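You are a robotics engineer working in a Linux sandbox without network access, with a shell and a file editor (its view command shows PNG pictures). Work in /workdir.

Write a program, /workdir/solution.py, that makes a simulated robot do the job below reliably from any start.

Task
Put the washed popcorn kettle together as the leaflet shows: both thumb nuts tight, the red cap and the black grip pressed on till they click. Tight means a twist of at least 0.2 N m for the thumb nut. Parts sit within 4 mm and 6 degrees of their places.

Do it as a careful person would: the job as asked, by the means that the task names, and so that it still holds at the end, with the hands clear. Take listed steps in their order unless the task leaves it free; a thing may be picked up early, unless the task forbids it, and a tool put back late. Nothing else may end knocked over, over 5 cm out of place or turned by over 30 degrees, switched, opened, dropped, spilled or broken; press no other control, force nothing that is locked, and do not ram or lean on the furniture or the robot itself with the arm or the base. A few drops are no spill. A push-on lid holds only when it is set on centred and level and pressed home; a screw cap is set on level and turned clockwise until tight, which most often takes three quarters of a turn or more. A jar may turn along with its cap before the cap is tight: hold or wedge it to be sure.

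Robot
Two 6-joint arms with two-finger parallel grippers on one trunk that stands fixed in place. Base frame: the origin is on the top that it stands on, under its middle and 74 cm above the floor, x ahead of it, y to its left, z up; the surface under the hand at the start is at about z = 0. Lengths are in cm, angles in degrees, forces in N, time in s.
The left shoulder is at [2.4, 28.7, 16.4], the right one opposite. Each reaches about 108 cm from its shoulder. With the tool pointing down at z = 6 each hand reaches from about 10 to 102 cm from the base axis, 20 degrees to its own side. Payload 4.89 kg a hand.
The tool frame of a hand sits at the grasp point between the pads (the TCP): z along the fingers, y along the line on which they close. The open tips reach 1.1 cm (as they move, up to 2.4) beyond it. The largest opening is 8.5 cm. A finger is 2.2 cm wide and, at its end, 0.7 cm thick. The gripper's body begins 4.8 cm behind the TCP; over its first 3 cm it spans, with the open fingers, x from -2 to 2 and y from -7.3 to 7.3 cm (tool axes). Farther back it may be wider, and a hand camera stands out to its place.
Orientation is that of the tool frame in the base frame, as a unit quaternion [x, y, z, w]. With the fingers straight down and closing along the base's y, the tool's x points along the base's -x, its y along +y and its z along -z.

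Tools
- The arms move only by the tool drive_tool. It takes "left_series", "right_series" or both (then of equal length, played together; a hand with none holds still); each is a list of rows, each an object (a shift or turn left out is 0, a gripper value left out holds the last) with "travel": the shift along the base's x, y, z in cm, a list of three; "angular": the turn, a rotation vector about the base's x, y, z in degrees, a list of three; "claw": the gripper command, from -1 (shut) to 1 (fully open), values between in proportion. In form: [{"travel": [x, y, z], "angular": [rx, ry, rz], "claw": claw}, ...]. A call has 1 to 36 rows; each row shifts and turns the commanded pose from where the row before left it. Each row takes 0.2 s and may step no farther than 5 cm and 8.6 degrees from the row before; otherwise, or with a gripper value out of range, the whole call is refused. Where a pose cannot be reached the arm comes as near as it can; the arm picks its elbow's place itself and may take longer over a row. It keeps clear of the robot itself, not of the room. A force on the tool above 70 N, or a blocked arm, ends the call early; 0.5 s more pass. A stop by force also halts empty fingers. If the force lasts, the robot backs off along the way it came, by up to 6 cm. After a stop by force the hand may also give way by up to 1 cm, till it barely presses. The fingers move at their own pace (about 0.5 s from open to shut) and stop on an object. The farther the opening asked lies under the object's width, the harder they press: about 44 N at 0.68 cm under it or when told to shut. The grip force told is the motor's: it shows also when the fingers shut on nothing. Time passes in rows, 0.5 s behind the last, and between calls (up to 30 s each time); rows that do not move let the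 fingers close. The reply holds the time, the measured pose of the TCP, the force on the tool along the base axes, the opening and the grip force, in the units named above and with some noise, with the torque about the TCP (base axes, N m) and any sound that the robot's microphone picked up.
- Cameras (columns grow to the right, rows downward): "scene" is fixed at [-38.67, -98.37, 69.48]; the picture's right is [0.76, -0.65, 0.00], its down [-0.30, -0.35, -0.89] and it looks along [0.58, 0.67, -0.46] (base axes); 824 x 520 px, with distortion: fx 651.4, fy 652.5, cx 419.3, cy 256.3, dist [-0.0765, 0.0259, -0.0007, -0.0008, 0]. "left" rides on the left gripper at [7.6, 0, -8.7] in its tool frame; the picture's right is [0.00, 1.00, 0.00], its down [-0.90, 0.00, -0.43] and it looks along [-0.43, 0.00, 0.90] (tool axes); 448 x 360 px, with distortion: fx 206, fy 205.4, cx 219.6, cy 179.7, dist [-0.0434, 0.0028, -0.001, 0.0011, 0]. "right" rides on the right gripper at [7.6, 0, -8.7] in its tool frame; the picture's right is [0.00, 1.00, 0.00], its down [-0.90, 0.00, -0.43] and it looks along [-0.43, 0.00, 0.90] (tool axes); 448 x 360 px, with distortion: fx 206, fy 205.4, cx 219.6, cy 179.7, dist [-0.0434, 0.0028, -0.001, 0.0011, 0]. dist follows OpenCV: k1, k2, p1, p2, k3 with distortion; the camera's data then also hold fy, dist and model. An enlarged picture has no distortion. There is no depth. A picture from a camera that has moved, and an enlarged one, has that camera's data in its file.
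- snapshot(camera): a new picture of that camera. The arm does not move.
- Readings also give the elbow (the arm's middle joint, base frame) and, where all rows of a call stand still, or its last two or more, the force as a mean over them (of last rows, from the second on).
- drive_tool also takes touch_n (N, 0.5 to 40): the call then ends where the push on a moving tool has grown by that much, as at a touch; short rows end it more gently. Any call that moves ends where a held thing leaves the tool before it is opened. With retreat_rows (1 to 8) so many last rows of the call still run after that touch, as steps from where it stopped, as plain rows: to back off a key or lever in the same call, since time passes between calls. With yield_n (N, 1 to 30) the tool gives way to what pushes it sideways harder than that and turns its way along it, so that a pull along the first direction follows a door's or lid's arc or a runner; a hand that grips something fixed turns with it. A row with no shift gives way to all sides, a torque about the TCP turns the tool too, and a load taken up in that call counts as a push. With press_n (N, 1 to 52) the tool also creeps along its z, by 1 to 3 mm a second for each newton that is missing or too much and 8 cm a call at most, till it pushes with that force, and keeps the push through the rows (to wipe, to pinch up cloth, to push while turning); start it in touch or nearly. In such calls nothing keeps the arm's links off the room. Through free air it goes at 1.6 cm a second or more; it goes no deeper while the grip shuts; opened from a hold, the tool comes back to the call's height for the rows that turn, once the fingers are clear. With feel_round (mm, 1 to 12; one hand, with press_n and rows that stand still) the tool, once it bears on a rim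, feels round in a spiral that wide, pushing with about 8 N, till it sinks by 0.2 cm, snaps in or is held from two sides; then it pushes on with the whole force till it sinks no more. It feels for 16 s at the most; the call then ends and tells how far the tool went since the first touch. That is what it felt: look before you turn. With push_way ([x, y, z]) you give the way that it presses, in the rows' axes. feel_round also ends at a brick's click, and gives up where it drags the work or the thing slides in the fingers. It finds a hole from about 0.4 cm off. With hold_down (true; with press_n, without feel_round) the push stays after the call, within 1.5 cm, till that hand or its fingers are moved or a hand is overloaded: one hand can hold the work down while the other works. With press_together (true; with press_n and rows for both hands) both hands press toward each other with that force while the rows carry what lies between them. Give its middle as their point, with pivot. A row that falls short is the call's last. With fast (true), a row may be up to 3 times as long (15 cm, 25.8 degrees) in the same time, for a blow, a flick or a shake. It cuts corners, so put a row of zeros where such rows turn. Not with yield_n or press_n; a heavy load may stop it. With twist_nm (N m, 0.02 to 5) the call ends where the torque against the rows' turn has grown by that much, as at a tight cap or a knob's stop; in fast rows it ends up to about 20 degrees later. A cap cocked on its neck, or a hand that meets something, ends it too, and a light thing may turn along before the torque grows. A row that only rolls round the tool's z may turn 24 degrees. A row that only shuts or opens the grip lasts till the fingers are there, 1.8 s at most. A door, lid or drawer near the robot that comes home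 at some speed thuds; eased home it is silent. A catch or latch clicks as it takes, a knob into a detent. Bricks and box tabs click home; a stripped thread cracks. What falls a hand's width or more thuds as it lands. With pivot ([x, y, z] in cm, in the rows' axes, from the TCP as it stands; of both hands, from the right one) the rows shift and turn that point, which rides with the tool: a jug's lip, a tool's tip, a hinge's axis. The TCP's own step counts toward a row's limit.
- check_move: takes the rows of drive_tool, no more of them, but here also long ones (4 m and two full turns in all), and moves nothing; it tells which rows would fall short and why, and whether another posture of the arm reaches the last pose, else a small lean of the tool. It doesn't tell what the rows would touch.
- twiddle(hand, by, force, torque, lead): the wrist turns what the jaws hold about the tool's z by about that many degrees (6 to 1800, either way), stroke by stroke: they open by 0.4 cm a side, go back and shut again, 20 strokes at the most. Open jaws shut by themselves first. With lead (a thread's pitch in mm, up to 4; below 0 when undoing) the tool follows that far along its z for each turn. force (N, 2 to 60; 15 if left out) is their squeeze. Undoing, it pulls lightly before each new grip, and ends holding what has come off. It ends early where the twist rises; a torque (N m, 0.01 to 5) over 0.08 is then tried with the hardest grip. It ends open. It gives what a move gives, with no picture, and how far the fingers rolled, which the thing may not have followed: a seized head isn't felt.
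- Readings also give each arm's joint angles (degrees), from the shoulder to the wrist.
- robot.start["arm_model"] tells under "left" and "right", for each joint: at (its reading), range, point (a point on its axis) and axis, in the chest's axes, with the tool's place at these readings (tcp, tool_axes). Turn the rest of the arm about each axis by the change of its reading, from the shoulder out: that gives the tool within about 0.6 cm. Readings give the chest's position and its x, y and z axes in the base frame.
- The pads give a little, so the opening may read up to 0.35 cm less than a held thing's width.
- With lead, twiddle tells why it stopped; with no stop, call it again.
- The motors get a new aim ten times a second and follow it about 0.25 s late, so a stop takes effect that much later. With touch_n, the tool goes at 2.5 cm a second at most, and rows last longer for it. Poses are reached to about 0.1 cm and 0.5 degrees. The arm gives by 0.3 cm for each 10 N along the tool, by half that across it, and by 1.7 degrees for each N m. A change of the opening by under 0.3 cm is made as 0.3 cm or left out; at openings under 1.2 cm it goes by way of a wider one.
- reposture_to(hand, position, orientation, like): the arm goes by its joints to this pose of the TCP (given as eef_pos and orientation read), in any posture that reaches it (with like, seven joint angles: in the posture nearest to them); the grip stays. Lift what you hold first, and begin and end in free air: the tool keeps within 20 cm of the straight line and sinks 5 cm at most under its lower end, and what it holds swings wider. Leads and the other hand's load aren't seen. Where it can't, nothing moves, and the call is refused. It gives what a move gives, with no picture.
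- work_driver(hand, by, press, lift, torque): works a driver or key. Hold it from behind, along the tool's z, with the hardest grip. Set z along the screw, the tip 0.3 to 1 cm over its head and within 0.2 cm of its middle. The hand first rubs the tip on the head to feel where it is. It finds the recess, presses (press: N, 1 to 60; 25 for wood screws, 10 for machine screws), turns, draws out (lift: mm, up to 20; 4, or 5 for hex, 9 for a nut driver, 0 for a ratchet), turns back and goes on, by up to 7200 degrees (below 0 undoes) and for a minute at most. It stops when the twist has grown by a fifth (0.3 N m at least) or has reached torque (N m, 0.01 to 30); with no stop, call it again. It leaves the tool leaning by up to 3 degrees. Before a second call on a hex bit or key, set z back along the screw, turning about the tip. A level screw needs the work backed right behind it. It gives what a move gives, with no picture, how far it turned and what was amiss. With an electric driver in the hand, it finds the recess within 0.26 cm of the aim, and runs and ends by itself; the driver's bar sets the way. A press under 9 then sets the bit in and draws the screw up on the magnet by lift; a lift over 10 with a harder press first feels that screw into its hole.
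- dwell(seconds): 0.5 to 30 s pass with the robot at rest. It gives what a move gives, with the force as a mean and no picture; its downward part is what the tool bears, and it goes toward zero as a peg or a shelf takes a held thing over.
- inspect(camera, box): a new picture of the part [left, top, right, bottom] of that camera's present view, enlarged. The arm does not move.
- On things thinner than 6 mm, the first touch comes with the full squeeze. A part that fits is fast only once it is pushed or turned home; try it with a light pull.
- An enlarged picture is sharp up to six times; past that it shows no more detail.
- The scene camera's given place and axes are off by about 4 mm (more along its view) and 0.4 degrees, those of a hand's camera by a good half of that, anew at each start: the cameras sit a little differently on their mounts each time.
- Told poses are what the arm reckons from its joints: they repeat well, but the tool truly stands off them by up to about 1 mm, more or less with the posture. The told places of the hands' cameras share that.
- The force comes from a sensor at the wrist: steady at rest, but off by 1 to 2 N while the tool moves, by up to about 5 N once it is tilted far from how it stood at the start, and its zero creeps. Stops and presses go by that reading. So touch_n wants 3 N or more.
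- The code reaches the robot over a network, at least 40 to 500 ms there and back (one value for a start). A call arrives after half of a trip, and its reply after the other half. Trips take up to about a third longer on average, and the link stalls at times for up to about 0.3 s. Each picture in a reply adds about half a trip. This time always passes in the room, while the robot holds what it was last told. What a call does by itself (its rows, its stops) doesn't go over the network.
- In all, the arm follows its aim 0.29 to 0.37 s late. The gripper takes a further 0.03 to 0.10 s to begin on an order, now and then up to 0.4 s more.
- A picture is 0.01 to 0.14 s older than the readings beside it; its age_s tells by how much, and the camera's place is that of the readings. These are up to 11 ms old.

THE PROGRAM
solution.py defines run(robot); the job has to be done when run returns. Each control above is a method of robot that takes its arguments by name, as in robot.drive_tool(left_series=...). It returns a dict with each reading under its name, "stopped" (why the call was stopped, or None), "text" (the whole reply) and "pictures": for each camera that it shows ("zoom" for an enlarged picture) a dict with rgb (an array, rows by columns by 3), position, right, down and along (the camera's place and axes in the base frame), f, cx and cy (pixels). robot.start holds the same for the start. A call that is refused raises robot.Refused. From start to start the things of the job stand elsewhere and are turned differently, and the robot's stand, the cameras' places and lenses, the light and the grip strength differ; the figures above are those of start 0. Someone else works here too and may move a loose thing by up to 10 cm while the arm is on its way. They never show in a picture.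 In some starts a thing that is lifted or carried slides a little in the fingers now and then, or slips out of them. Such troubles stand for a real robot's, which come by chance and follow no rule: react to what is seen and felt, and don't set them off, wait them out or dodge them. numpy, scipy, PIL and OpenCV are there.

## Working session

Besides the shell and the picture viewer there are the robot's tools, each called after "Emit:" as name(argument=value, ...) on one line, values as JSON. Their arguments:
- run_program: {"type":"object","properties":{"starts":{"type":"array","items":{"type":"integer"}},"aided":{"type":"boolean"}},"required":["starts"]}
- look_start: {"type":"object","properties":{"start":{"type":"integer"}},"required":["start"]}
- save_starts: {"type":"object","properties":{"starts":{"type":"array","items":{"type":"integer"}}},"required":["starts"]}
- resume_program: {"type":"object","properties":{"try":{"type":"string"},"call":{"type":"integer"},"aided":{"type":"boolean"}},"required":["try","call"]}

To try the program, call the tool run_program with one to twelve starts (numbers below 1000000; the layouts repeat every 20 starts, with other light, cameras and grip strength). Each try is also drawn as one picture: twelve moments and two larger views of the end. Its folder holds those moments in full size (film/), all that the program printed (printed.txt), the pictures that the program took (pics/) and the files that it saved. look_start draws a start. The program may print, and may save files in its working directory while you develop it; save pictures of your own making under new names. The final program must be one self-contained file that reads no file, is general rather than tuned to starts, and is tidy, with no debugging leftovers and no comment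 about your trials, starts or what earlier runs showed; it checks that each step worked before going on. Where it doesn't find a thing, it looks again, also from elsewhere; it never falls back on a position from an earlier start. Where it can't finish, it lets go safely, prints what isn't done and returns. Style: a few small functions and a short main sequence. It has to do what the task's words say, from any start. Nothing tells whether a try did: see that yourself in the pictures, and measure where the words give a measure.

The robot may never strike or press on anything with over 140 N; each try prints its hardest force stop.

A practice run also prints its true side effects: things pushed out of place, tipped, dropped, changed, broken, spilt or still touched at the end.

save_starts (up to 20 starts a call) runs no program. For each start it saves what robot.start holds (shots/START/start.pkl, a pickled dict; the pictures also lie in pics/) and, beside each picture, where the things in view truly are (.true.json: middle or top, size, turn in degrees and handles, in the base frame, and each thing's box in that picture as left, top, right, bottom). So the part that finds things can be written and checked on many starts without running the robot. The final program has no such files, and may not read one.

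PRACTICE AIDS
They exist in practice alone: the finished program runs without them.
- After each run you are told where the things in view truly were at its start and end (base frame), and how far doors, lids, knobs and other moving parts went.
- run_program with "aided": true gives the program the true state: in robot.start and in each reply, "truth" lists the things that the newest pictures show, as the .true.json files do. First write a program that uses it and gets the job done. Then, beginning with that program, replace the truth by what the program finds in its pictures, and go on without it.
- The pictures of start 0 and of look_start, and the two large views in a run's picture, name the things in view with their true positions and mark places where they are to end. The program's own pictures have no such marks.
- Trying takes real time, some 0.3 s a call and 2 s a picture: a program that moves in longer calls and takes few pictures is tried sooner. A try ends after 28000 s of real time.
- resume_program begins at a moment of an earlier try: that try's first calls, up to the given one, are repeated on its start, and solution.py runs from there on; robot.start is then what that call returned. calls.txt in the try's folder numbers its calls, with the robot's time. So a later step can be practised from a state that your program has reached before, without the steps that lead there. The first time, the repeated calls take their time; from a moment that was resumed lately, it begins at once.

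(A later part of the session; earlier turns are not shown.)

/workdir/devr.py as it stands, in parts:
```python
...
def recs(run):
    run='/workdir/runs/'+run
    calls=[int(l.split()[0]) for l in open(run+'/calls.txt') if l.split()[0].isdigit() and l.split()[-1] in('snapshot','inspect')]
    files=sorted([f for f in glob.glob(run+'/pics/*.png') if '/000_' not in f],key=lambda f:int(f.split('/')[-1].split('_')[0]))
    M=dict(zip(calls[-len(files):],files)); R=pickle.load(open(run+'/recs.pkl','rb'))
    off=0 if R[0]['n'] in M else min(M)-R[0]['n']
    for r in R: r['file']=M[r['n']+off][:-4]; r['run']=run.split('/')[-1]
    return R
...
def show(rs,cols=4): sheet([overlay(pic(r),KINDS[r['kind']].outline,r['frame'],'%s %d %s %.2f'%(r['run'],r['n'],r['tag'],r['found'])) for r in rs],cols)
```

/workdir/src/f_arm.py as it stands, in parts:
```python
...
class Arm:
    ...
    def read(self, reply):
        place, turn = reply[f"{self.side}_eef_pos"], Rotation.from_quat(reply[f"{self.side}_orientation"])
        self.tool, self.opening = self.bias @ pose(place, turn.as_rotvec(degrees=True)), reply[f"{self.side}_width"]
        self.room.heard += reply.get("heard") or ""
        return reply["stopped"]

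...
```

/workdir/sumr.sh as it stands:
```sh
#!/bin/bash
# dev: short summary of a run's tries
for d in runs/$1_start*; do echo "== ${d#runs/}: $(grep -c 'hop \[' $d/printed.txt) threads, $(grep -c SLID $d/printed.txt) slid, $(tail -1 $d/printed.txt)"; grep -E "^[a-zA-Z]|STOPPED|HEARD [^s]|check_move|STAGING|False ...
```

```bash
cd /workdir && ./sumr.sh 028 170 12; ls runs/028_start93
```

```text
== 028_start100: 16 threads, 2 slid, 674 1229 END real 1842 cpu 69
thumb nut: it could not be lifted
334  563   check_move: right hand would fall short: row 2, 3, 4 (row 2: the arm would meet the robot's body; short by 1.5 cm and 0.0 degrees; another posture of the arm r
335  563   check_move: right hand would fall short: row 7 (row 7: the arm would meet the robot's body; short by 1.0 cm and 0.0 degrees; another posture of the arm reaches
336  563   check_move: right hand would fall short: row 1, 2, 3, 5, 6 (row 1: the arm would meet the robot's body; short by 1.2 cm and 0.0 degrees; another posture of the
337  563   check_move: right hand would fall short: row 2, 3, 4 (row 2: the arm would meet the robot's body; short by 1.5 cm and 0.0 degrees; another posture of the arm r
338  563   check_move: right hand would fall short: row 1, 2, 3, 4 (row 1: the arm would meet the robot's body; short by 0.6 cm and 2.0 degrees; another posture of the ar
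339  563   check_move: right hand would fall short: row 7 (row 7: the arm would meet the robot's body; short by 0.9 cm and 4.0 degrees; another posture of the arm reaches
340  563   check_move: right hand would fall short: row 7 (row 7: the arm would meet the robot's body; short by 0.7 cm and 2.0 degrees; another posture of the arm reaches
341  563   check_move: right hand would fall short: row 1, 2, 3, 4 (row 1: the arm would meet the robot's body; short by 0.6 cm and 2.0 degrees; another posture of the ar
342  563   check_move: right hand would fall short: row 10, 11 (row 10: the arm would meet the robot's body; short by 0.3 cm and 3.0 degrees; another posture of the arm r
thumb nut: the fingers did not get it
thumb nut: it is not where it was seen
== 028_start110: 4 threads, 10 slid, 365  608 END real 635 cpu 37
stirrer: it does not go onto its seat
stirrer: it is not where it was seen
stirrer: it sits askew
250  411   >> STAGING [ 24.16 -31.94] tilt 0 -> 0
271  455   sight inner pot False
stirrer: the inner pot is not to be seen
281  471   sight inner pot False
stirrer: the inner pot is not to be seen
291  487   sight inner pot False
stirrer: the inner pot is not to be seen
301  503   sight inner pot False
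stirrer: the inner pot is not to be seen
== 028_start93: 15 threads, 8 slid, 731 1399 END real 2142 cpu 42
shaft bush: it could not be lifted
489 1078   lower False part-seat [-0.13  0.06  3.17]
508 1101   lower False part-seat [-0.07  0.11  2.75]
612 1240   lower False part-seat [-0.15  0.4   2.54]
728 1396   thread 4.0 hop None
728 1396   lower False part-seat [ 0.15 -0.19  3.65]
shaft bush: it does not go onto its seat
Stopped: the shaft bush can't be put back. Not done: shaft bush, drive gear, black grip, red cap.
== 028_start94: 16 threads, 3 slid, 609 1182 END real 1710 cpu 45
red cap: the fingers did not get it
The kettle is put together.
== 028_start95: 16 threads, 5 slid, 617 1146 END real 1736 cpu 49
stirrer: it is not where it was seen
red cap: the fingers did not get it
The kettle is put together.
== 028_start96: 13 threads, 3 slid, 1146 1307 END real 1991 cpu 321
459  939   check_move: right hand would fall short: row 24, 25 (row 24: the arm would meet the robot's body; short by 0.9 cm and 2.0 degrees; no clear posture reaches the
460  939   check_move: right hand would fall short: row 29, 30 (row 29: the arm would meet the robot's body; short by 1.4 cm and 1.0 degrees; no clear posture reaches the
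461  939   check_move: right hand would fall short: row 23, 24 (row 23: the arm would meet the robot's body; short by 0.6 cm and 2.0 degrees; no clear posture reaches the
462  939   check_move: right hand would fall short: row 22, 23 (row 22: the arm would meet the robot's body; short by 0.5 cm and 2.0 degrees; no clear posture reaches the
463  939   check_move: right hand would fall short: row 24, 25 (row 24: the arm would meet the robot's body; short by 0.8 cm and 3.0 degrees; no clear posture reaches the
464  939   check_move: right hand would fall short: row 25, 26 (row 25: the arm would meet the robot's body; short by 0.9 cm and 2.0 degrees; no clear posture reaches the
465  939   check_move: right hand would fall short: row 26, 27 (row 26: the arm would meet the robot's body; short by 1.7 cm and 4.0 degrees; no clear posture reaches the
466  939   check_move: right hand would fall short: row 23, 24 (row 23: the arm would meet the robot's body; short by 0.7 cm and 2.0 degrees; no clear posture reaches the
467  939   check_move: right hand would fall short: row 24, 25 (row 24: the arm would meet the robot's body; short by 0.9 cm and 4.0 degrees; no clear posture reaches the
468  939   check_move: right hand would fall short: row 28, 29 (row 28: the arm would meet the robot's body; short by 0.8 cm and 2.0 degrees; no clear posture reaches the
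469  939   check_move: right hand would fall short: row 28, 29 (row 28: the arm would meet the robot's body; short by 0.9 cm and 3.0 degrees; no clear posture reaches the
470  939   check_move: right hand would fall short: row 25, 26 (row 25: the arm would meet the robot's body; short by 0.7 cm and 3.0 degrees; no clear posture reaches the
== 028_start97: 12 threads, 2 slid, 551 1178 END real 1630 cpu 113
thumb nut: it could not be lifted
327  609   check_move: right hand would fall short: row 1, 2, 3 (row 1: the arm would meet the robot's body; short by 0.7 cm and 0.0 degrees; another posture of the arm r
328  609   check_move: right hand would fall short: row 1, 2, 3 (row 1: the arm would meet the robot's body; short by 0.8 cm and 0.0 degrees; another posture of the arm r
329  609   check_move: right hand would fall short: row 6 (row 6: the arm would meet the robot's body; short by 0.6 cm and 0.0 degrees; another posture of the arm reaches
330  609   check_move: right hand would fall short: row 1, 2, 3 (row 1: the arm would meet the robot's body; short by 0.7 cm and 0.0 degrees; another posture of the arm r
331  609   check_move: right hand would fall short: row 1, 2, 3, 4 (row 1: the arm would meet the robot's body; short by 0.5 cm and 2.0 degrees; another posture of the ar
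332  609   check_move: right hand would fall short: row 8 (row 8: the arm would meet the robot's body; short by 4.4 cm and 0.0 degrees; another posture of the arm reaches
thumb nut: it could not be lifted
354  645   check_move: right hand would fall short: row 7 (row 7: the arm would meet the robot's body; short by 4.4 cm and 0.0 degrees; another posture of the arm reaches
355  645   check_move: right hand would fall short: row 7, 8 (row 7: the arm would meet the robot's body; short by 0.4 cm and 0.0 degrees; another posture of the arm reac
356  645   check_move: right hand would fall short: row 7 (row 7: the arm would meet the robot's body; short by 0.4 cm and 0.0 degrees; another posture of the arm reaches
357  645   check_move: right hand would fall short: row 1, 2, 3 (row 1: the arm would meet the robot's body; short by 0.7 cm and 0.0 degrees; another posture of the arm r
== 028_start98: 13 threads, 3 slid, 503  961 END real 1429 cpu 46
462  934   check_move: right hand would fall short: row 26 (row 26: the arm would meet the robot's body; short by 2.8 cm and 0.0 degrees; no clear posture reaches the las
463  934   check_move: right hand would fall short: row 28 (row 28: the arm would meet the robot's body; short by 2.8 cm and 0.0 degrees; no clear posture reaches the las
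465  934   check_move: right hand would fall short: row 25 (row 25: the arm would meet the robot's body; short by 2.8 cm and 0.0 degrees; no clear posture reaches the las
drive gear: it could not be lifted
478  955   check_move: right hand would fall short: row 2 (row 2: the arm would meet the robot's body; short by 3.7 cm and 0.0 degrees; another posture of the arm reaches
479  955   check_move: right hand would fall short: row 3 (row 3: the arm would meet the robot's body; short by 0.5 cm and 0.0 degrees; another posture of the arm reaches
480  955   check_move: right hand would fall short: row 1, 2, 3, 4 (row 1: the arm would meet the robot's body; short by 2.6 cm and 0.0 degrees; another posture of the ar
481  955   check_move: right hand would fall short: row 2 (row 2: the arm would meet the robot's body; short by 3.7 cm and 0.0 degrees; another posture of the arm reaches
482  955   check_move: right hand would fall short: row 2 (row 2: the arm would meet the robot's body; short by 4.7 cm and 0.0 degrees; another posture of the arm reaches
483  955   check_move: right hand would fall short: row 3 (row 3: the arm would meet the robot's body; short by 0.6 cm and 0.0 degrees; another posture of the arm reaches
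484  955   check_move: right hand would fall short: row 1, 2, 3, 4 (row 1: the arm would meet the robot's body; short by 2.7 cm and 0.0 degrees; another posture of the ar
485  955   check_move: right hand would fall short: row 2 (row 2: the arm would meet the robot's body; short by 4.7 cm and 0.0 degrees; another posture of the arm reaches
calls.txt
film
film.png
pics
printed.txt
recs.pkl
solution.py
```

```bash
cd /workdir && grep -n "===== shaft bush" -A70 runs/028_start93/printed.txt | cut -c1-230
```

```text
228:429  966 ===== shaft bush [ 14.1 -48.7] real 1380
229-430  966    see l shaft 0.99 at [34.94 -7.15  2.5 ] yaw 0.8 tilt 0 n 109 d [-0.08  0.07] 0.4 
230-435  980   travel r [ 21. -50.   8.] lean 45 11s
231-436  980    see r shaft bush 0.97 at [ 14.04 -48.49   0.  ] yaw -0.5 tilt 0 n 103 d [-0.07  0.16] -0.0 true-c [-0. -0.  0.] yaw 65.0 tilt 0
232-436  980    see r shaft bush 0.97 at [ 14.04 -48.49   0.  ] yaw -0.5 tilt 0 n 103 d [-0.07  0.16] -0.0 true-c [-0. -0.  0.] yaw 65.0 tilt 0
233-436  980    see r shaft bush 0.27 at [ 14.19 -48.04   0.9 ] yaw 95.1 tilt 90 n 52 d [-0.62  0.62] 95.6 
234-444  992    shut 0.97 w 1.69 [-0.1   0.02  0.    0.    0.    0.  ]
235-444  992    free 0.97 w 1.69 [ 0.    0.   -0.06 -0.22 -0.64  0.  ]
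236-445  994   ! take Trouble it could not be lifted
237-shaft bush: it could not be lifted
238-445  994   >> put_back
239-448 1001   lower True part-seat [ 0.22 -0.1  -0.01]
240-454 1012    see r shaft 0.78 at [34.99 -7.09  2.5 ] yaw 0.6 tilt 0 n 109 d [-0.03  0.12] 0.2 
241-458 1021    see r shaft bush 0.82 at [ 14.1  -48.55   0.  ] yaw -0.5 tilt 0 n 107 d [ 0.06 -0.06] -0.0 true-c [ 0.1 -0.1  0. ] yaw 56.0 tilt 0
242-458 1021    see r shaft bush 0.82 at [ 14.1  -48.55   0.  ] yaw -0.5 tilt 0 n 107 d [ 0.06 -0.06] -0.0 true-c [ 0.1 -0.1  0. ] yaw 56.0 tilt 0
243-458 1021    see r shaft bush 0.46 at [ 15.06 -48.14   0.9 ] yaw 60.9 tilt 90 n 52 d [0.32 0.36] 61.4 
244-466 1033    shut 0.90 w 1.79 [-0.15  0.12  0.    0.    0.   -0.  ]
245-466 1033    free 1.00 w 1.79 [ 0.17 -0.1   0.04 -0.21 -0.61  0.  ]
246-467 1035   took right lean 45/45 hold [ 0.46 -0.    3.27] w 1.79
247-470 1052   travel r [36. -9. 22.] lean 45 17s
248-471 1052    free 0.96 w 1.79 [ 0.21 -0.1   0.03 -0.25 -0.56 -0.  ]
249-471 1052   firm  w 1.79
250-479 1064     sink 0.46 [35.58 -8.93 17.49] F [-1.9, -0.9, -0.6] calls 3
251-487 1075     sink 0.09 [35.43 -9.03 17.12] F [0.2, 2.7, 1.5] calls 3
252-487 1075   thread 4.0 hop [-0.12  0.    0.  ]
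253-489 1078     sink 3.78 [35.41 -8.93 16.91] F [-1.7, 0.0, -0.2] calls 2
254-489 1078   lower False part-seat [-0.13  0.06  3.17]
255-493 1081    free 0.52 w 1.77 [ 0.1  -0.06  0.01  1.51  2.64  0.  ]
256-494 1081    free 1.00 w 1.77 [-0.04  0.02 -0.01  0.5   0.66 -0.  ]
257-494 1081   SLID [-0.31  0.17  0.06  6.42 11.1   0.03] w 1.77
258-497 1084    free 1.00 w 1.77 [-0.05  0.04 -0.01  0.41  0.6   0.  ]
259-497 1084   firm  w 1.77
260-504 1095     sink 0.00 [35.37 -8.69 17.43] F [-2.5, 3.3, 1.5] calls 2
261-504 1095   thread 4.0 hop [0. 0. 0.]
262-508 1101     sink 3.34 [35.4  -8.65 16.87] F [-0.9, 0.4, 0.7] calls 4
263-508 1101   lower False part-seat [-0.07  0.11  2.75]
264-512 1104    free 0.68 w 1.69 [-0.37  0.19 -0.04  2.27  4.76  0.  ]
265-512 1104   SLID [-0.37  0.19 -0.03  2.27  4.76  0.01] w 1.69
266-515 1106    free 0.85 w 1.69 [-0.05  0.02  0.01  1.44  3.46 -0.01]
267-515 1106   firm  w 1.69
268-519 1114     sink 0.35 [35.53 -8.88 17.99] F [-1.0, -0.2, 0.1] calls 2
269-526 1123     sink 0.37 [35.48 -8.82 18.01] F [-0.9, -0.6, 0.7] calls 2
270-533 1133     sink 0.36 [35.62 -8.77 18.  ] F [-1.1, -0.4, 0.0] calls 2
271-541 1144     sink 0.27 [35.38 -8.68 17.91] F [-1.7, 0.3, 0.2] calls 3
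272-545 1149     sink 0.36 [35.48 -9.03 18.  ] F [-1.3, 0.3, 0.5] calls 2
273-549 1155     sink 0.35 [35.56 -8.77 17.99] F [-1.1, -0.1, 0.3] calls 2
274-556 1164     sink 0.33 [35.57 -9.   17.97] F [-1.4, -0.3, 0.4] calls 2
275-562 1172     sink 0.38 [35.31 -8.77 18.02] F [-1.0, -0.5, 0.2] calls 2
276-569 1182     sink 0.35 [35.31 -8.96 17.99] F [-0.9, -0.2, 0.3] calls 2
277-573 1188     sink 0.35 [35.75 -8.76 17.99] F [-1.2, -0.3, 0.4] calls 2
278-579 1196     sink 0.34 [35.74 -8.95 17.98] F [-1.2, -0.4, 0.3] calls 2
279-583 1201     sink 0.18 [35.46 -8.6  17.82] F [-2.6, 0.2, 5.6] calls 2
280-587 1206     sink 0.32 [35.53 -9.13 17.96] F [-1.6, -0.6, 0.6] calls 2
281-594 1216     sink 0.36 [35.34 -8.89 18.  ] F [-1.4, -0.5, 0.3] calls 2
282-601 1225     sink 0.37 [35.85 -8.92 18.01] F [-1.0, -0.6, 0.5] calls 2
283-608 1234     sink -0.05 [35.37 -8.56 17.59] F [-2.0, 0.5, 0.2] calls 2
284-608 1234   thread 4.0 hop [-0.12  0.21  0.  ]
285-612 1240     sink 3.13 [35.35 -8.49 16.87] F [-2.6, 4.6, -1.4] calls 4
286-612 1240   lower False part-seat [-0.15  0.4   2.54]
287-616 1243    free 0.83 w 1.64 [-0.1   0.06  0.04  1.46  4.86 -0.  ]
288-616 1243   SLID [-0.1   0.06  0.06  1.46  4.86 -0.01] w 1.64
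289-619 1246    free 0.89 w 1.64 [-0.02 -0.02 -0.01  0.82  1.29  0.  ]
290-619 1246   firm  w 1.64
291-625 1256     sink 0.39 [35.47 -8.67 18.13] F [-0.8, -0.4, 0.5] calls 2
292-632 1265     sink 0.39 [35.34 -8.69 18.13] F [-0.7, -0.3, 0.4] calls 2
293-639 1275     sink 0.40 [35.59 -8.71 18.14] F [-0.7, -0.7, 0.4] calls 2
294-646 1284     sink 0.39 [35.3  -8.62 18.13] F [-1.2, -0.6, 0.8] calls 2
295-650 1290     sink 0.38 [35.41 -8.83 18.12] F [-1.2, 0.0, 0.2] calls 2
296-655 1296     sink 0.36 [35.5 -8.6 18.1] F [-1.0, -0.5, 0.1] calls 2
297-659 1302     sink 0.38 [35.47 -8.82 18.12] F [-1.2, -0.2, 0.0] calls 2
298-666 1311     sink 0.39 [35.23 -8.6  18.13] F [-1.2, -0.5, 0.5] calls 2
```

```bash
cd /workdir && grep -n "===== shaft bush" -A45 runs/028_start97/printed.txt | cut -c1-200; grep -n "===== thumb nut" -A48 runs/028_start97/printed.txt | grep -v check_move | cut -c1-170 | head -120
```

```text
289:499 1048 ===== shaft bush [ 8.3 -0.1] real 1473
290-503 1053    see l shaft 0.89 at [35.02  2.93  2.5 ] yaw -0.5 tilt 0 n 109 d [ 0.11 -0.06] -0.1 
291-507 1061    see l shaft bush 1.00 at [8.15 0.11 0.  ] yaw -0.5 tilt 0 n 106 d [-0.18  0.16] -0.0 true-c [-0.1 -0.2  0. ] yaw 141.0 tilt 0
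292-507 1061    see l shaft bush 1.00 at [8.15 0.11 0.  ] yaw -0.5 tilt 0 n 106 d [-0.18  0.16] -0.0 true-c [-0.1 -0.2  0. ] yaw 141.0 tilt 0
293-507 1061    see l shaft bush 0.44 at [7.97 1.18 0.9 ] yaw 128.5 tilt 90 n 50 d [-1.07  1.25] 129.0 
294-515 1073    shut 0.00 w 0.0 [ 0.01  0.    0.    0.    0.   -0.  ]
295-517 1076   ! take Trouble the fingers did not get it
296-shaft bush: the fingers did not get it
297-521 1085    see l shaft 0.87 at [35.01  2.94  2.5 ] yaw -0.5 tilt 0 n 109 d [ 0.09 -0.05] -0.2 
298-525 1094    see l shaft bush 0.17 at [7.93 0.3  0.  ] yaw -0.5 tilt 0 n 106 d [-0.22  0.19] 0.0 
299-525 1094    see l shaft bush 0.17 at [7.93 0.3  0.  ] yaw -0.5 tilt 0 n 106 d [-0.22  0.19] 0.0 
300-525 1094    see l shaft bush 0.27 at [ 7.89 -0.41  0.9 ] yaw -46.3 tilt 90 n 52 d [-0.96 -0.51] -45.8 
301-525 1094   ! take Trouble it is not where it was seen
302-shaft bush: it is not where it was seen
303-525 1094   >> find
304-530 1108   travel r [ 42. -16.  36.] lean 24 13s
305-532 1108    see r shaft bush 0.92 at [ 5.1  -2.22  0.  ] yaw -0.5 tilt 0 n 106 d [-0.15  0.28] 0.0 true-c [-0.1 -0.1  0. ] yaw -19.0 tilt 0
306-532 1108    see r shaft bush 0.52 at [ 5.52 -1.92  0.9 ] yaw 77.1 tilt 90 n 52 d [-0.43  0.58] 77.6 true-c [-0.4  0.3 -0.2] yaw -19.0 tilt 0
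307-536 1113    see r shaft 0.94 at [35.01  2.95  2.5 ] yaw -0.1 tilt 0 n 109 d [ 0.09 -0.05] 0.2 
308-536 1113   ! take Trouble no hand gets to it
309-shaft bush: no hand gets to it
310-537 1113    see r shaft 0.94 at [35.01  2.93  2.5 ] yaw -0.1 tilt 0 n 109 d [ 0.09 -0.06] 0.2 
311-537 1113   ! take Trouble no hand gets to it
312-shaft bush: no hand gets to it
313-538 1113    see r shaft 0.94 at [35.01  2.93  2.5 ] yaw -0.1 tilt 0 n 109 d [ 0.09 -0.06] 0.2 
314-538 1113   ! take Trouble no hand gets to it
315-shaft bush: no hand gets to it
316-539 1113    see r shaft 0.95 at [35.01  2.93  2.5 ] yaw -0.1 tilt 0 n 109 d [ 0.09 -0.06] 0.2 
317-539 1113   ! take Trouble no hand gets to it
318-shaft bush: no hand gets to it
319-540 1113    see r shaft 0.95 at [35.01  2.93  2.5 ] yaw -0.1 tilt 0 n 109 d [ 0.1  -0.06] 0.2 
320-540 1113   ! take Trouble no hand gets to it
321-shaft bush: no hand gets to it
322-541 1113    see r shaft 0.95 at [35.01  2.93  2.5 ] yaw -0.2 tilt 0 n 109 d [ 0.09 -0.06] 0.1 
323-541 1113   ! take Trouble no hand gets to it
324-shaft bush: no hand gets to it
325-542 1113    see r shaft 0.94 at [35.01  2.93  2.5 ] yaw -0.0 tilt 0 n 109 d [ 0.09 -0.06] 0.3 
326-542 1113   ! take Trouble no hand gets to it
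327-shaft bush: no hand gets to it
328-543 1113    see r shaft 0.95 at [35.01  2.93  2.5 ] yaw -0.1 tilt 0 n 109 d [ 0.09 -0.06] 0.2 
329-543 1113   ! take Trouble no hand gets to it
330-shaft bush: no hand gets to it
331-544 1113    see r shaft 0.95 at [35.01  2.93  2.5 ] yaw -0.1 tilt 0 n 109 d [ 0.09 -0.06] 0.2 
332-544 1113   ! take Trouble no hand gets to it
333-shaft bush: no hand gets to it
334-545 1113    see r shaft 0.95 at [35.01  2.93  2.5 ] yaw -0.0 tilt 0 n 109 d [ 0.09 -0.06] 0.3 
154:272  362 ===== thumb nut [ 27.4 -38.2] real 432
155-276  368    see r stud 1.00 at [35.03 13.41 -0.  ] yaw -0.2 tilt 0 n 48 d [-0.03  0.01] -0.0 
156-280  374    see r thumb nut 0.78 at [ 27.36 -38.26   0.  ] yaw -0.5 tilt 0 n 87 d [-0.08 -0.05] -0.0 true-c [0.  0.1 0.1] yaw -137.0 tilt 0
157-280  374    see r thumb nut 0.78 at [ 27.36 -38.26   0.  ] yaw -0.5 tilt 0 n 87 d [-0.08 -0.05] -0.0 true-c [0.  0.1 0.1] yaw -137.0 tilt 0
158-280  374    see r thumb nut 0.39 at [ 27.97 -37.51   0.4 ] yaw 50.7 tilt 42 n 119 d [-0.17  0.7 ] 51.2 
159-280  374    see r thumb nut 0.39 at [ 26.14 -38.56   1.28] yaw -166.2 tilt 90 n 80 d [-2.07 -0.34] -165.8 
160-280  374    see r thumb nut 0.51 at [ 27.4  -38.27   1.5 ] yaw 179.5 tilt 180 n 123 d [-0.07 -0.06] -0.0 true-c [0.  0.1 0.1] yaw -137.0 tilt 0
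161-286  384    shut 0.93 w 2.6 [ 0.02 -0.03  0.    0.    0.   -0.  ]
162-286  384    free 0.89 w 2.6 [-0.   -0.01  0.02 -0.04  0.02  0.  ]
163-287  386   took right lean 15/15 hold [-0.38 -0.01  3.06] w 2.6
164-290  392    free 0.78 w 2.6 [ 0.01  0.02 -0.13 -1.44  0.97 -0.  ]
165-290  392   firm  w 2.6
166-294  398     sink -0.04 [35.43 13.23 14.94] F [-0.3, 0.5, 0.1] calls 1
167-294  398   thread 0.64 hop [0. 0. 0.]
168-296  401     sink 0.63 [35.39 13.22 14.76] F [-0.2, 0.7, 0.8] calls 2
169-296  401   lower True part-seat [-0.04  0.02  0.03]
170-299  404    see r thumb nut 0.64 at [35.05 13.4  11.68] yaw -0.2 tilt 0 n 87 d [ 0.02 -0.01] 0.0 true-c [-0.1  0.  -0. ] yaw 148.0 tilt 0
171-308  484   twiddle 1050.0 7 [35.04, 13.39, 14.31] [-0.8, 0.0, 0.3]
172-309  546   twiddle 900.0 6 [35.01, 13.46, 14.23] [-0.6, 0.2, 0.4]
173-310  582   STOPPED twiddle the twist at the wrist rose to the torque asked for
174-310  582   twiddle 225.0 4 [35.02, 13.42, 14.11] [-0.4, 0.2, 0.2]
175-312  585   screw_down thumb nut True
176:312  585 ===== thumb nut [  4. -31.] real 828
177-316  592    see r stud 0.96 at [35.01 -7.37 -0.  ] yaw -0.2 tilt 0 n 48 d [0.02 0.03] -0.0 
178-320  598    see r thumb nut 0.96 at [  4.02 -30.98   0.  ] yaw -0.5 tilt 0 n 121 d [ 0.03 -0.02] -0.0 true-c [-0.  -0.1  0.1] yaw -85.0 tilt 0
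179-320  598    see r thumb nut 0.96 at [  4.02 -30.98   0.  ] yaw -0.5 tilt 0 n 121 d [ 0.03 -0.01] -0.0 true-c [-0.  -0.1  0.1] yaw -85.0 tilt 0
180-320  598    see r thumb nut 0.54 at [  4.35 -29.91   0.4 ] yaw 72.9 tilt 42 n 166 d [-0.35  1.07] 73.4 true-c [-0.1 -0.5 -0.4] yaw -85.0 tilt 0
181-320  598    see r thumb nut 0.47 at [  3.95 -31.11   1.28] yaw -110.2 tilt 90 n 117 d [-0.81 -0.13] -109.7 
182-320  598    see r thumb nut 0.35 at [  3.97 -31.22   1.5 ] yaw 179.5 tilt 180 n 166 d [-0.04 -0.25] 0.0 
183-325  607    shut 0.83 w 2.57 [-0.    0.07  0.    0.    0.   -0.  ]
184-325  607    free 0.91 w 2.57 [ 0.09  0.36  0.06  0.51 -0.09 -0.  ]
185-326  609   ! take Trouble it could not be lifted
186-thumb nut: it could not be lifted
187-326  609   >> put_back
192-330  609   ! travel NoWay the right arm has no free way
195-335  618   lower True part-seat [0.07 0.12 0.05]
196-341  627    see r stud 0.96 at [35.01 -7.36 -0.  ] yaw -0.2 tilt 0 n 48 d [0.02 0.04] -0.0 
197-345  633    see r thumb nut 0.91 at [  4.16 -30.9    0.  ] yaw 14.5 tilt 0 n 121 d [0.15 0.09] -0.0 true-c [-0.1 -0.2  0.1] yaw -71.0 tilt 0
198-345  633    see r thumb nut 0.91 at [  4.16 -30.9    0.  ] yaw 14.5 tilt 0 n 121 d [0.16 0.1 ] -0.0 true-c [-0.1 -0.2  0.1] yaw -71.0 tilt 0
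199-345  633    see r thumb nut 0.54 at [  4.5  -29.82   0.4 ] yaw 72.7 tilt 42 n 166 d [-0.18  1.  ] 58.2 true-c [-0.2 -0.6 -0.4] yaw -71.0 tilt 0
200-345  633    see r thumb nut 0.32 at [  5.5  -30.91   1.28] yaw -7.7 tilt 90 n 111 d [ 0.76 -0.1 ] -22.2 
201-345  633    see r thumb nut 0.37 at [  4.12 -31.14   1.5 ] yaw -165.5 tilt 180 n 166 d [ 0.09 -0.15] 0.0 
202-352  643    shut 0.79 w 2.6 [-0.01 -0.04  0.    0.    0.   -0.  ]
203-352  643    free 0.96 w 2.6 [ 0.21  0.34  0.07  0.46 -0.42  0.  ]
204-353  645   ! take Trouble it could not be lifted
205-thumb nut: it could not be lifted
206-353  645   >> put_back
211-357  645   ! travel NoWay the right arm has no free way
213-361  654   lower True part-seat [0.04 0.01 0.  ]
214-367  662    see r stud 0.96 at [35.02 -7.37 -0.  ] yaw -0.2 tilt 0 n 48 d [0.04 0.03] -0.0 
215-370  676   travel r [  1. -25.   8.] lean 45 11s
216-371  676    see r thumb nut 0.86 at [  4.17 -30.97   0.  ] yaw 29.5 tilt 0 n 117 d [ 0.01 -0.08] 0.0 true-c [ 0.  -0.   0.1] yaw -55.0 tilt 0
217-371  676    see r thumb nut 0.86 at [  4.17 -30.97   0.  ] yaw 29.5 tilt 0 n 117 d [ 0.02 -0.08] 0.0 true-c [ 0.  -0.   0.1] yaw -55.0 tilt 0
218-371  676    see r thumb nut 0.58 at [  4.77 -31.75   0.4 ] yaw -52.6 tilt 42 n 116 d [ 0.01 -1.2 ] -82.0 true-c [-0.1  0.2 -0.4] yaw -55.0 tilt 0
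219-371  676    see r thumb nut 0.41 at [  2.92 -30.81   1.28] yaw 177.4 tilt 90 n 165 d [-1.89 -0.29] 147.9 
220-371  676    see r thumb nut 0.39 at [  4.18 -30.98   1.5 ] yaw -150.5 tilt 180 n 161 d [ 0.01 -0.09] -0.0 
221-377  685    shut 0.80 w 0.0 [-0.01  0.06  0.    0.    0.    0.  ]
222-379  689   ! take Trouble the fingers did not get it
223-thumb nut: the fingers did not get it
224-383  698    see r stud 0.96 at [35.03 -7.39 -0.  ] yaw -0.2 tilt 0 n 48 d [0.04 0.01] -0.0 
```

```bash
cd /workdir && grep -n "===== stirrer" -A100 runs/028_start110/printed.txt | cut -c1-170
```

```text
64:134  217 ===== stirrer [ 29.6 -30.8] real 238
65-135  217    see l inner pot 0.98 at [34.93 -7.01  2.2 ] yaw 0.0 tilt 0 n 195 d [-0. -0.] 0.0 true-c [-0.  0.  0.] yaw 17.0 tilt 0
66-140  231   travel r [ 32. -30.  17.] lean 15 10s
67-141  231    see r stirrer 0.66 at [ 29.54 -30.89   0.  ] yaw 15.4 tilt 0 n 412 d [-0.04 -0.05] 0.6 true-c [0.1 0.1 0.1] yaw -75.0 tilt 0
68-149  245    shut 0.56 w 0.8 [-0.03 -0.1   0.    0.    0.    0.06]
69-149  245    free 0.55 w 0.8 [-0.01 -0.04 -0.03 -1.01  1.25 -0.34]
70-150  247   took right lean 15/15 hold [-2.33 -0.06  9.73] w 0.8
71-153  254    free 0.46 w 0.8 [ 0.11  0.04 -0.27  0.25 -0.47 -0.24]
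72-154  254    free 0.76 w 0.8 [ 0.01  0.03 -0.01 -0.19 -1.76 -0.46]
73-154  254   SLID [ 0.47  0.03 -1.5  -0.21 -1.77 -0.43] w 0.8
74-157  257    free 0.51 w 0.8 [-0.07  0.16 -0.05  2.06  0.54  0.34]
75-158  257    free 0.75 w 0.8 [ 0.03  0.07 -0.03  1.35 -1.85  0.28]
76-158  257   SLID [ 0.11  0.07 -0.56  1.34 -1.86  0.28] w 0.8
77-161  261    free 0.52 w 0.8 [-0.04  0.04 -0.03  0.15 -1.85 -0.13]
78-162  261    free 0.75 w 0.8 [ 0.   -0.05 -0.1   0.12 -1.76 -0.1 ]
79-162  261   SLID [  0.51  -0.1   -2.31   0.07 -13.76   0.17] w 0.8
80-165  269    free 0.57 w 0.8 [ 0.04 -0.03  0.12 -1.23 -1.3   0.13]
81-166  269    free 0.73 w 0.8 [-0.    0.04 -0.14  0.81 -1.16 -0.08]
82-166  269   SLID [-0.15  0.01 -1.48  0.8  -1.16 -0.07] w 0.8
83-169  273    free 0.51 w 0.8 [-0.05  0.07 -0.1   0.14  0.88  0.35]
84-170  273    free 0.73 w 0.8 [ 0.01  0.07 -0.15  2.31 -1.16 -0.22]
85-170  273   SLID [-0.17 -0.01 -2.35  2.3  -1.18 -0.25] w 0.8
86-173  277    free 0.54 w 0.8 [ 0.09 -0.06 -0.02 -0.07 -2.04 -0.01]
87-174  277    free 0.64 w 0.8 [ 0.   -0.07 -0.07 -0.07 -1.27 -0.08]
88-174  277   SLID [-0.21 -0.2  -1.83 -0.08 -1.27 -0.06] w 0.8
89-177  281    free 0.48 w 0.8 [-0.07  0.02 -0.03  1.64  2.1   0.  ]
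90-178  281    free 0.61 w 0.8 [ 0.01  0.02 -0.05  4.54 -1.33  0.04]
91-178  281   SLID [-0.26 -0.15 -2.22  4.5   2.62 -0.48] w 0.8
92-stirrer: it does not go onto its seat
93-178  281   >> put_back
94-180  291   travel r [ 33. -27.  27.] lean 34 10s
95-181  296   lower True part-seat [-0.07  0.    0.22]
96-187  305    see r inner pot 0.92 at [34.93 -6.99  2.2 ] yaw -0.0 tilt 0 n 216 d [0.   0.02] 0.0 true-c [-0. -0.  0.] yaw 17.0 tilt 0
97-191  312    see r stirrer 0.13 at [ 29.05 -31.42   0.  ] yaw 12.7 tilt 0 n 332 d [-0.49 -0.53] -2.7 
98-191  312   ! take Trouble it is not where it was seen
99-stirrer: it is not where it was seen
100-191  312   >> find
101-200  323    see r stirrer 0.86 at [ 24.17 -31.91   0.  ] yaw -18.4 tilt 0 n 442 d [-0.03  0.03] -2.0 true-c [-0.1  0.   0.1] yaw -19.0 tilt 0
102-204  330    see r inner pot 0.91 at [34.91 -6.99  2.2 ] yaw -0.0 tilt 0 n 216 d [-0.02  0.02] 0.0 true-c [-0. -0.  0.] yaw 17.0 tilt 0
103-208  337    see r stirrer 0.62 at [ 24.16 -31.94   0.  ] yaw -18.7 tilt 0 n 412 d [-0.01 -0.03] -0.3 true-c [-0.1  0.   0.1] yaw -19.0 tilt 0
104-216  350    shut 0.59 w 0.8 [-0.05 -0.01  0.    0.    0.   -0.71]
105-216  350    free 0.60 w 0.8 [ 0.01  0.05 -0.22 -0.29 -0.12 -0.07]
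106-217  352   took right lean 15/15 hold [-2.36 -0.01  9.73] w 0.8
107-220  359    free 0.55 w 0.8 [-0.    0.1  -0.22 -0.02  0.01  0.28]
108-221  359    free 0.75 w 0.8 [ 0.06 -0.    0.04  2.13 -0.73  0.55]
109-221  359   SLID [ 0.05  0.51 -1.72  2.12 -0.73  0.56] w 0.8
110-224  363    free 0.51 w 0.8 [-0.14 -0.05 -0.07  2.53  1.5   0.22]
111-225  363    free 0.74 w 0.8 [-0.05  0.01 -0.01  1.07  1.02  0.22]
112-225  363   firm  w 0.8
113-231  375     sink 0.03 [35.11 -7.1  21.46] F [-2.8, -0.4, -1.6] calls 1
114-231  375   thread 7.9 hop [0. 0. 0.]
115-234  382     sink 0.05 [35.12 -7.1  15.88] F [-2.8, -0.6, -2.4] calls 1
116-234  382   thread 2.3 hop [0. 0. 0.]
117-236  386     sink 1.19 [35.11 -7.09 14.82] F [-2.9, -0.2, -0.6] calls 2
118-236  386   lower True part-seat [-0.04  0.08  0.6 ]
119-239  389    see r stirrer 0.55 at [34.12 -6.2   2.5 ] yaw 9.1 tilt 0 n 329 d [-0.79  0.79] 9.2 true-c [-0.8  0.4  0.6] yaw -81.0 tilt 6
120-stirrer: it sits askew
121-243  397    see r stirrer 0.69 at [33.79 -6.24  2.5 ] yaw 8.0 tilt 0 n 442 d [-0.33 -0.04] -1.1 true-c [-0.5  0.4  0.6] yaw -81.0 tilt 6
122-249  407    shut 0.62 w 0.84 [ 0.14 -0.    0.    0.    0.    0.78]
123-249  407    free 0.73 w 0.84 [ 0.1   0.1  -0.19 -2.4  -1.6  -1.23]
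124-250  411   took right lean 15/14 hold [ 2.41 -0.02  9.68] w 0.8
125-250  411   >> STAGING [ 24.16 -31.94] tilt 0 -> 0
126-253  425   travel r [ 24. -32.  15.] lean 14 14s
127-254  425    free 0.56 w 0.8 [-0.05  0.07 -0.07  3.08  0.3   1.35]
128-255  425    free 0.91 w 0.8 [-0.08 -0.1   0.14  0.12  0.43  0.74]
129-255  425   SLID [-0.14  0.12  0.4  -3.77 -0.51  0.66] w 0.8
130-258  430    free 0.91 w 0.8 [-0.03 -0.02  0.05 -0.03  0.24 -0.  ]
131-258  430   firm  w 0.8
132-259  435   lower True part-seat [-0.05  0.12  0.  ]
133-265  444    see r inner pot 0.28 at [35.59 -7.4   2.2 ] yaw -0.0 tilt 0 n 208 d [ 0.66 -0.39] 0.0 
134-268  450    see r inner pot 0.30 at [35.62 -6.58  2.2 ] yaw -0.0 tilt 0 n 208 d [0.69 0.43] -0.0 
135-271  455    see r inner pot 0.35 at [34.84 -7.8   2.2 ] yaw -0.0 tilt 0 n 209 d [-0.1  -0.79] 0.0 
136-271  455   sight inner pot False
137-stirrer: the inner pot is not to be seen
138-272  455    see r inner pot 0.34 at [34.83 -7.79  2.2 ] yaw -0.0 tilt 0 n 210 d [-0.1  -0.78] -0.0 
139-275  460    see r inner pot 0.28 at [35.61 -7.4   2.2 ] yaw -0.0 tilt 0 n 210 d [ 0.68 -0.39] 0.0 
140-278  465    see r inner pot 0.30 at [35.6 -6.6  2.2] yaw -0.0 tilt 0 n 211 d [0.67 0.41] -0.0 
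141-281  471    see r inner pot 0.34 at [34.84 -7.78  2.2 ] yaw -0.0 tilt 0 n 209 d [-0.09 -0.77] -0.0 
142-281  471   sight inner pot False
143-stirrer: the inner pot is not to be seen
144-282  471    see r inner pot 0.34 at [34.83 -7.78  2.2 ] yaw -0.0 tilt 0 n 208 d [-0.1  -0.77] 0.0 
145-285  476    see r inner pot 0.29 at [34.48 -7.15  2.2 ] yaw -0.0 tilt 0 n 219 d [-0.45 -0.14] -0.0 
146-288  481    see r inner pot 0.30 at [35.6  -6.62  2.2 ] yaw -0.0 tilt 0 n 211 d [0.67 0.39] -0.0 
147-291  487    see r inner pot 0.33 at [34.85 -7.79  2.2 ] yaw -0.0 tilt 0 n 209 d [-0.08 -0.78] -0.0 
148-291  487   sight inner pot False
149-stirrer: the inner pot is not to be seen
150-292  487    see r inner pot 0.32 at [34.84 -7.78  2.2 ] yaw -0.0 tilt 0 n 209 d [-0.09 -0.77] -0.0 
151-295  492    see r inner pot 0.29 at [35.6 -7.4  2.2] yaw -0.0 tilt 0 n 210 d [ 0.67 -0.4 ] 0.0 
152-298  497    see r inner pot 0.30 at [35.59 -6.61  2.2 ] yaw -0.0 tilt 0 n 211 d [0.66 0.4 ] -0.0 
153-301  503    see r inner pot 0.34 at [34.82 -7.8   2.2 ] yaw -0.0 tilt 0 n 208 d [-0.11 -0.79] -0.0 
154-301  503   sight inner pot False
155-stirrer: the inner pot is not to be seen
156-302  503    see r inner pot 0.34 at [34.82 -7.81  2.2 ] yaw -0.0 tilt 0 n 208 d [-0.11 -0.8 ] -0.0 
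157-305  508    see r inner pot 0.28 at [35.57 -7.4   2.2 ] yaw -0.0 tilt 0 n 211 d [ 0.64 -0.39] 0.0 
158-308  513    see r inner pot 0.30 at [35.6 -6.6  2.2] yaw -0.0 tilt 0 n 212 d [0.67 0.41] -0.0 
159-311  518    see r inner pot 0.34 at [34.86 -7.82  2.2 ] yaw -0.0 tilt 0 n 208 d [-0.07 -0.81] 0.0 
160-311  518   sight inner pot False
161-stirrer: the inner pot is not to be seen
162-312  518    see r inner pot 0.33 at [34.85 -7.81  2.2 ] yaw -0.0 tilt 0 n 208 d [-0.08 -0.81] 0.0 
163-315  523    see r inner pot 0.28 at [35.61 -7.42  2.2 ] yaw -0.0 tilt 0 n 208 d [ 0.68 -0.41] 0.0 
164-318  529    see r inner pot 0.30 at [35.61 -6.64  2.2 ] yaw -0.0 tilt 0 n 211 d [0.67 0.37] -0.0 
```

```bash
cd /workdir && cat > /tmp/e1.py <<'E'
exec(open('/workdir/devr.py').read())
R=recs('028_start110')
rs=[r for r in R if r['kind']=='stirrer' and r['n'] in (141,149,153,154,157,158,162)]
show(rs[:8],4)
E
python3 /tmp/e1.py
```

```text
(no output)
```

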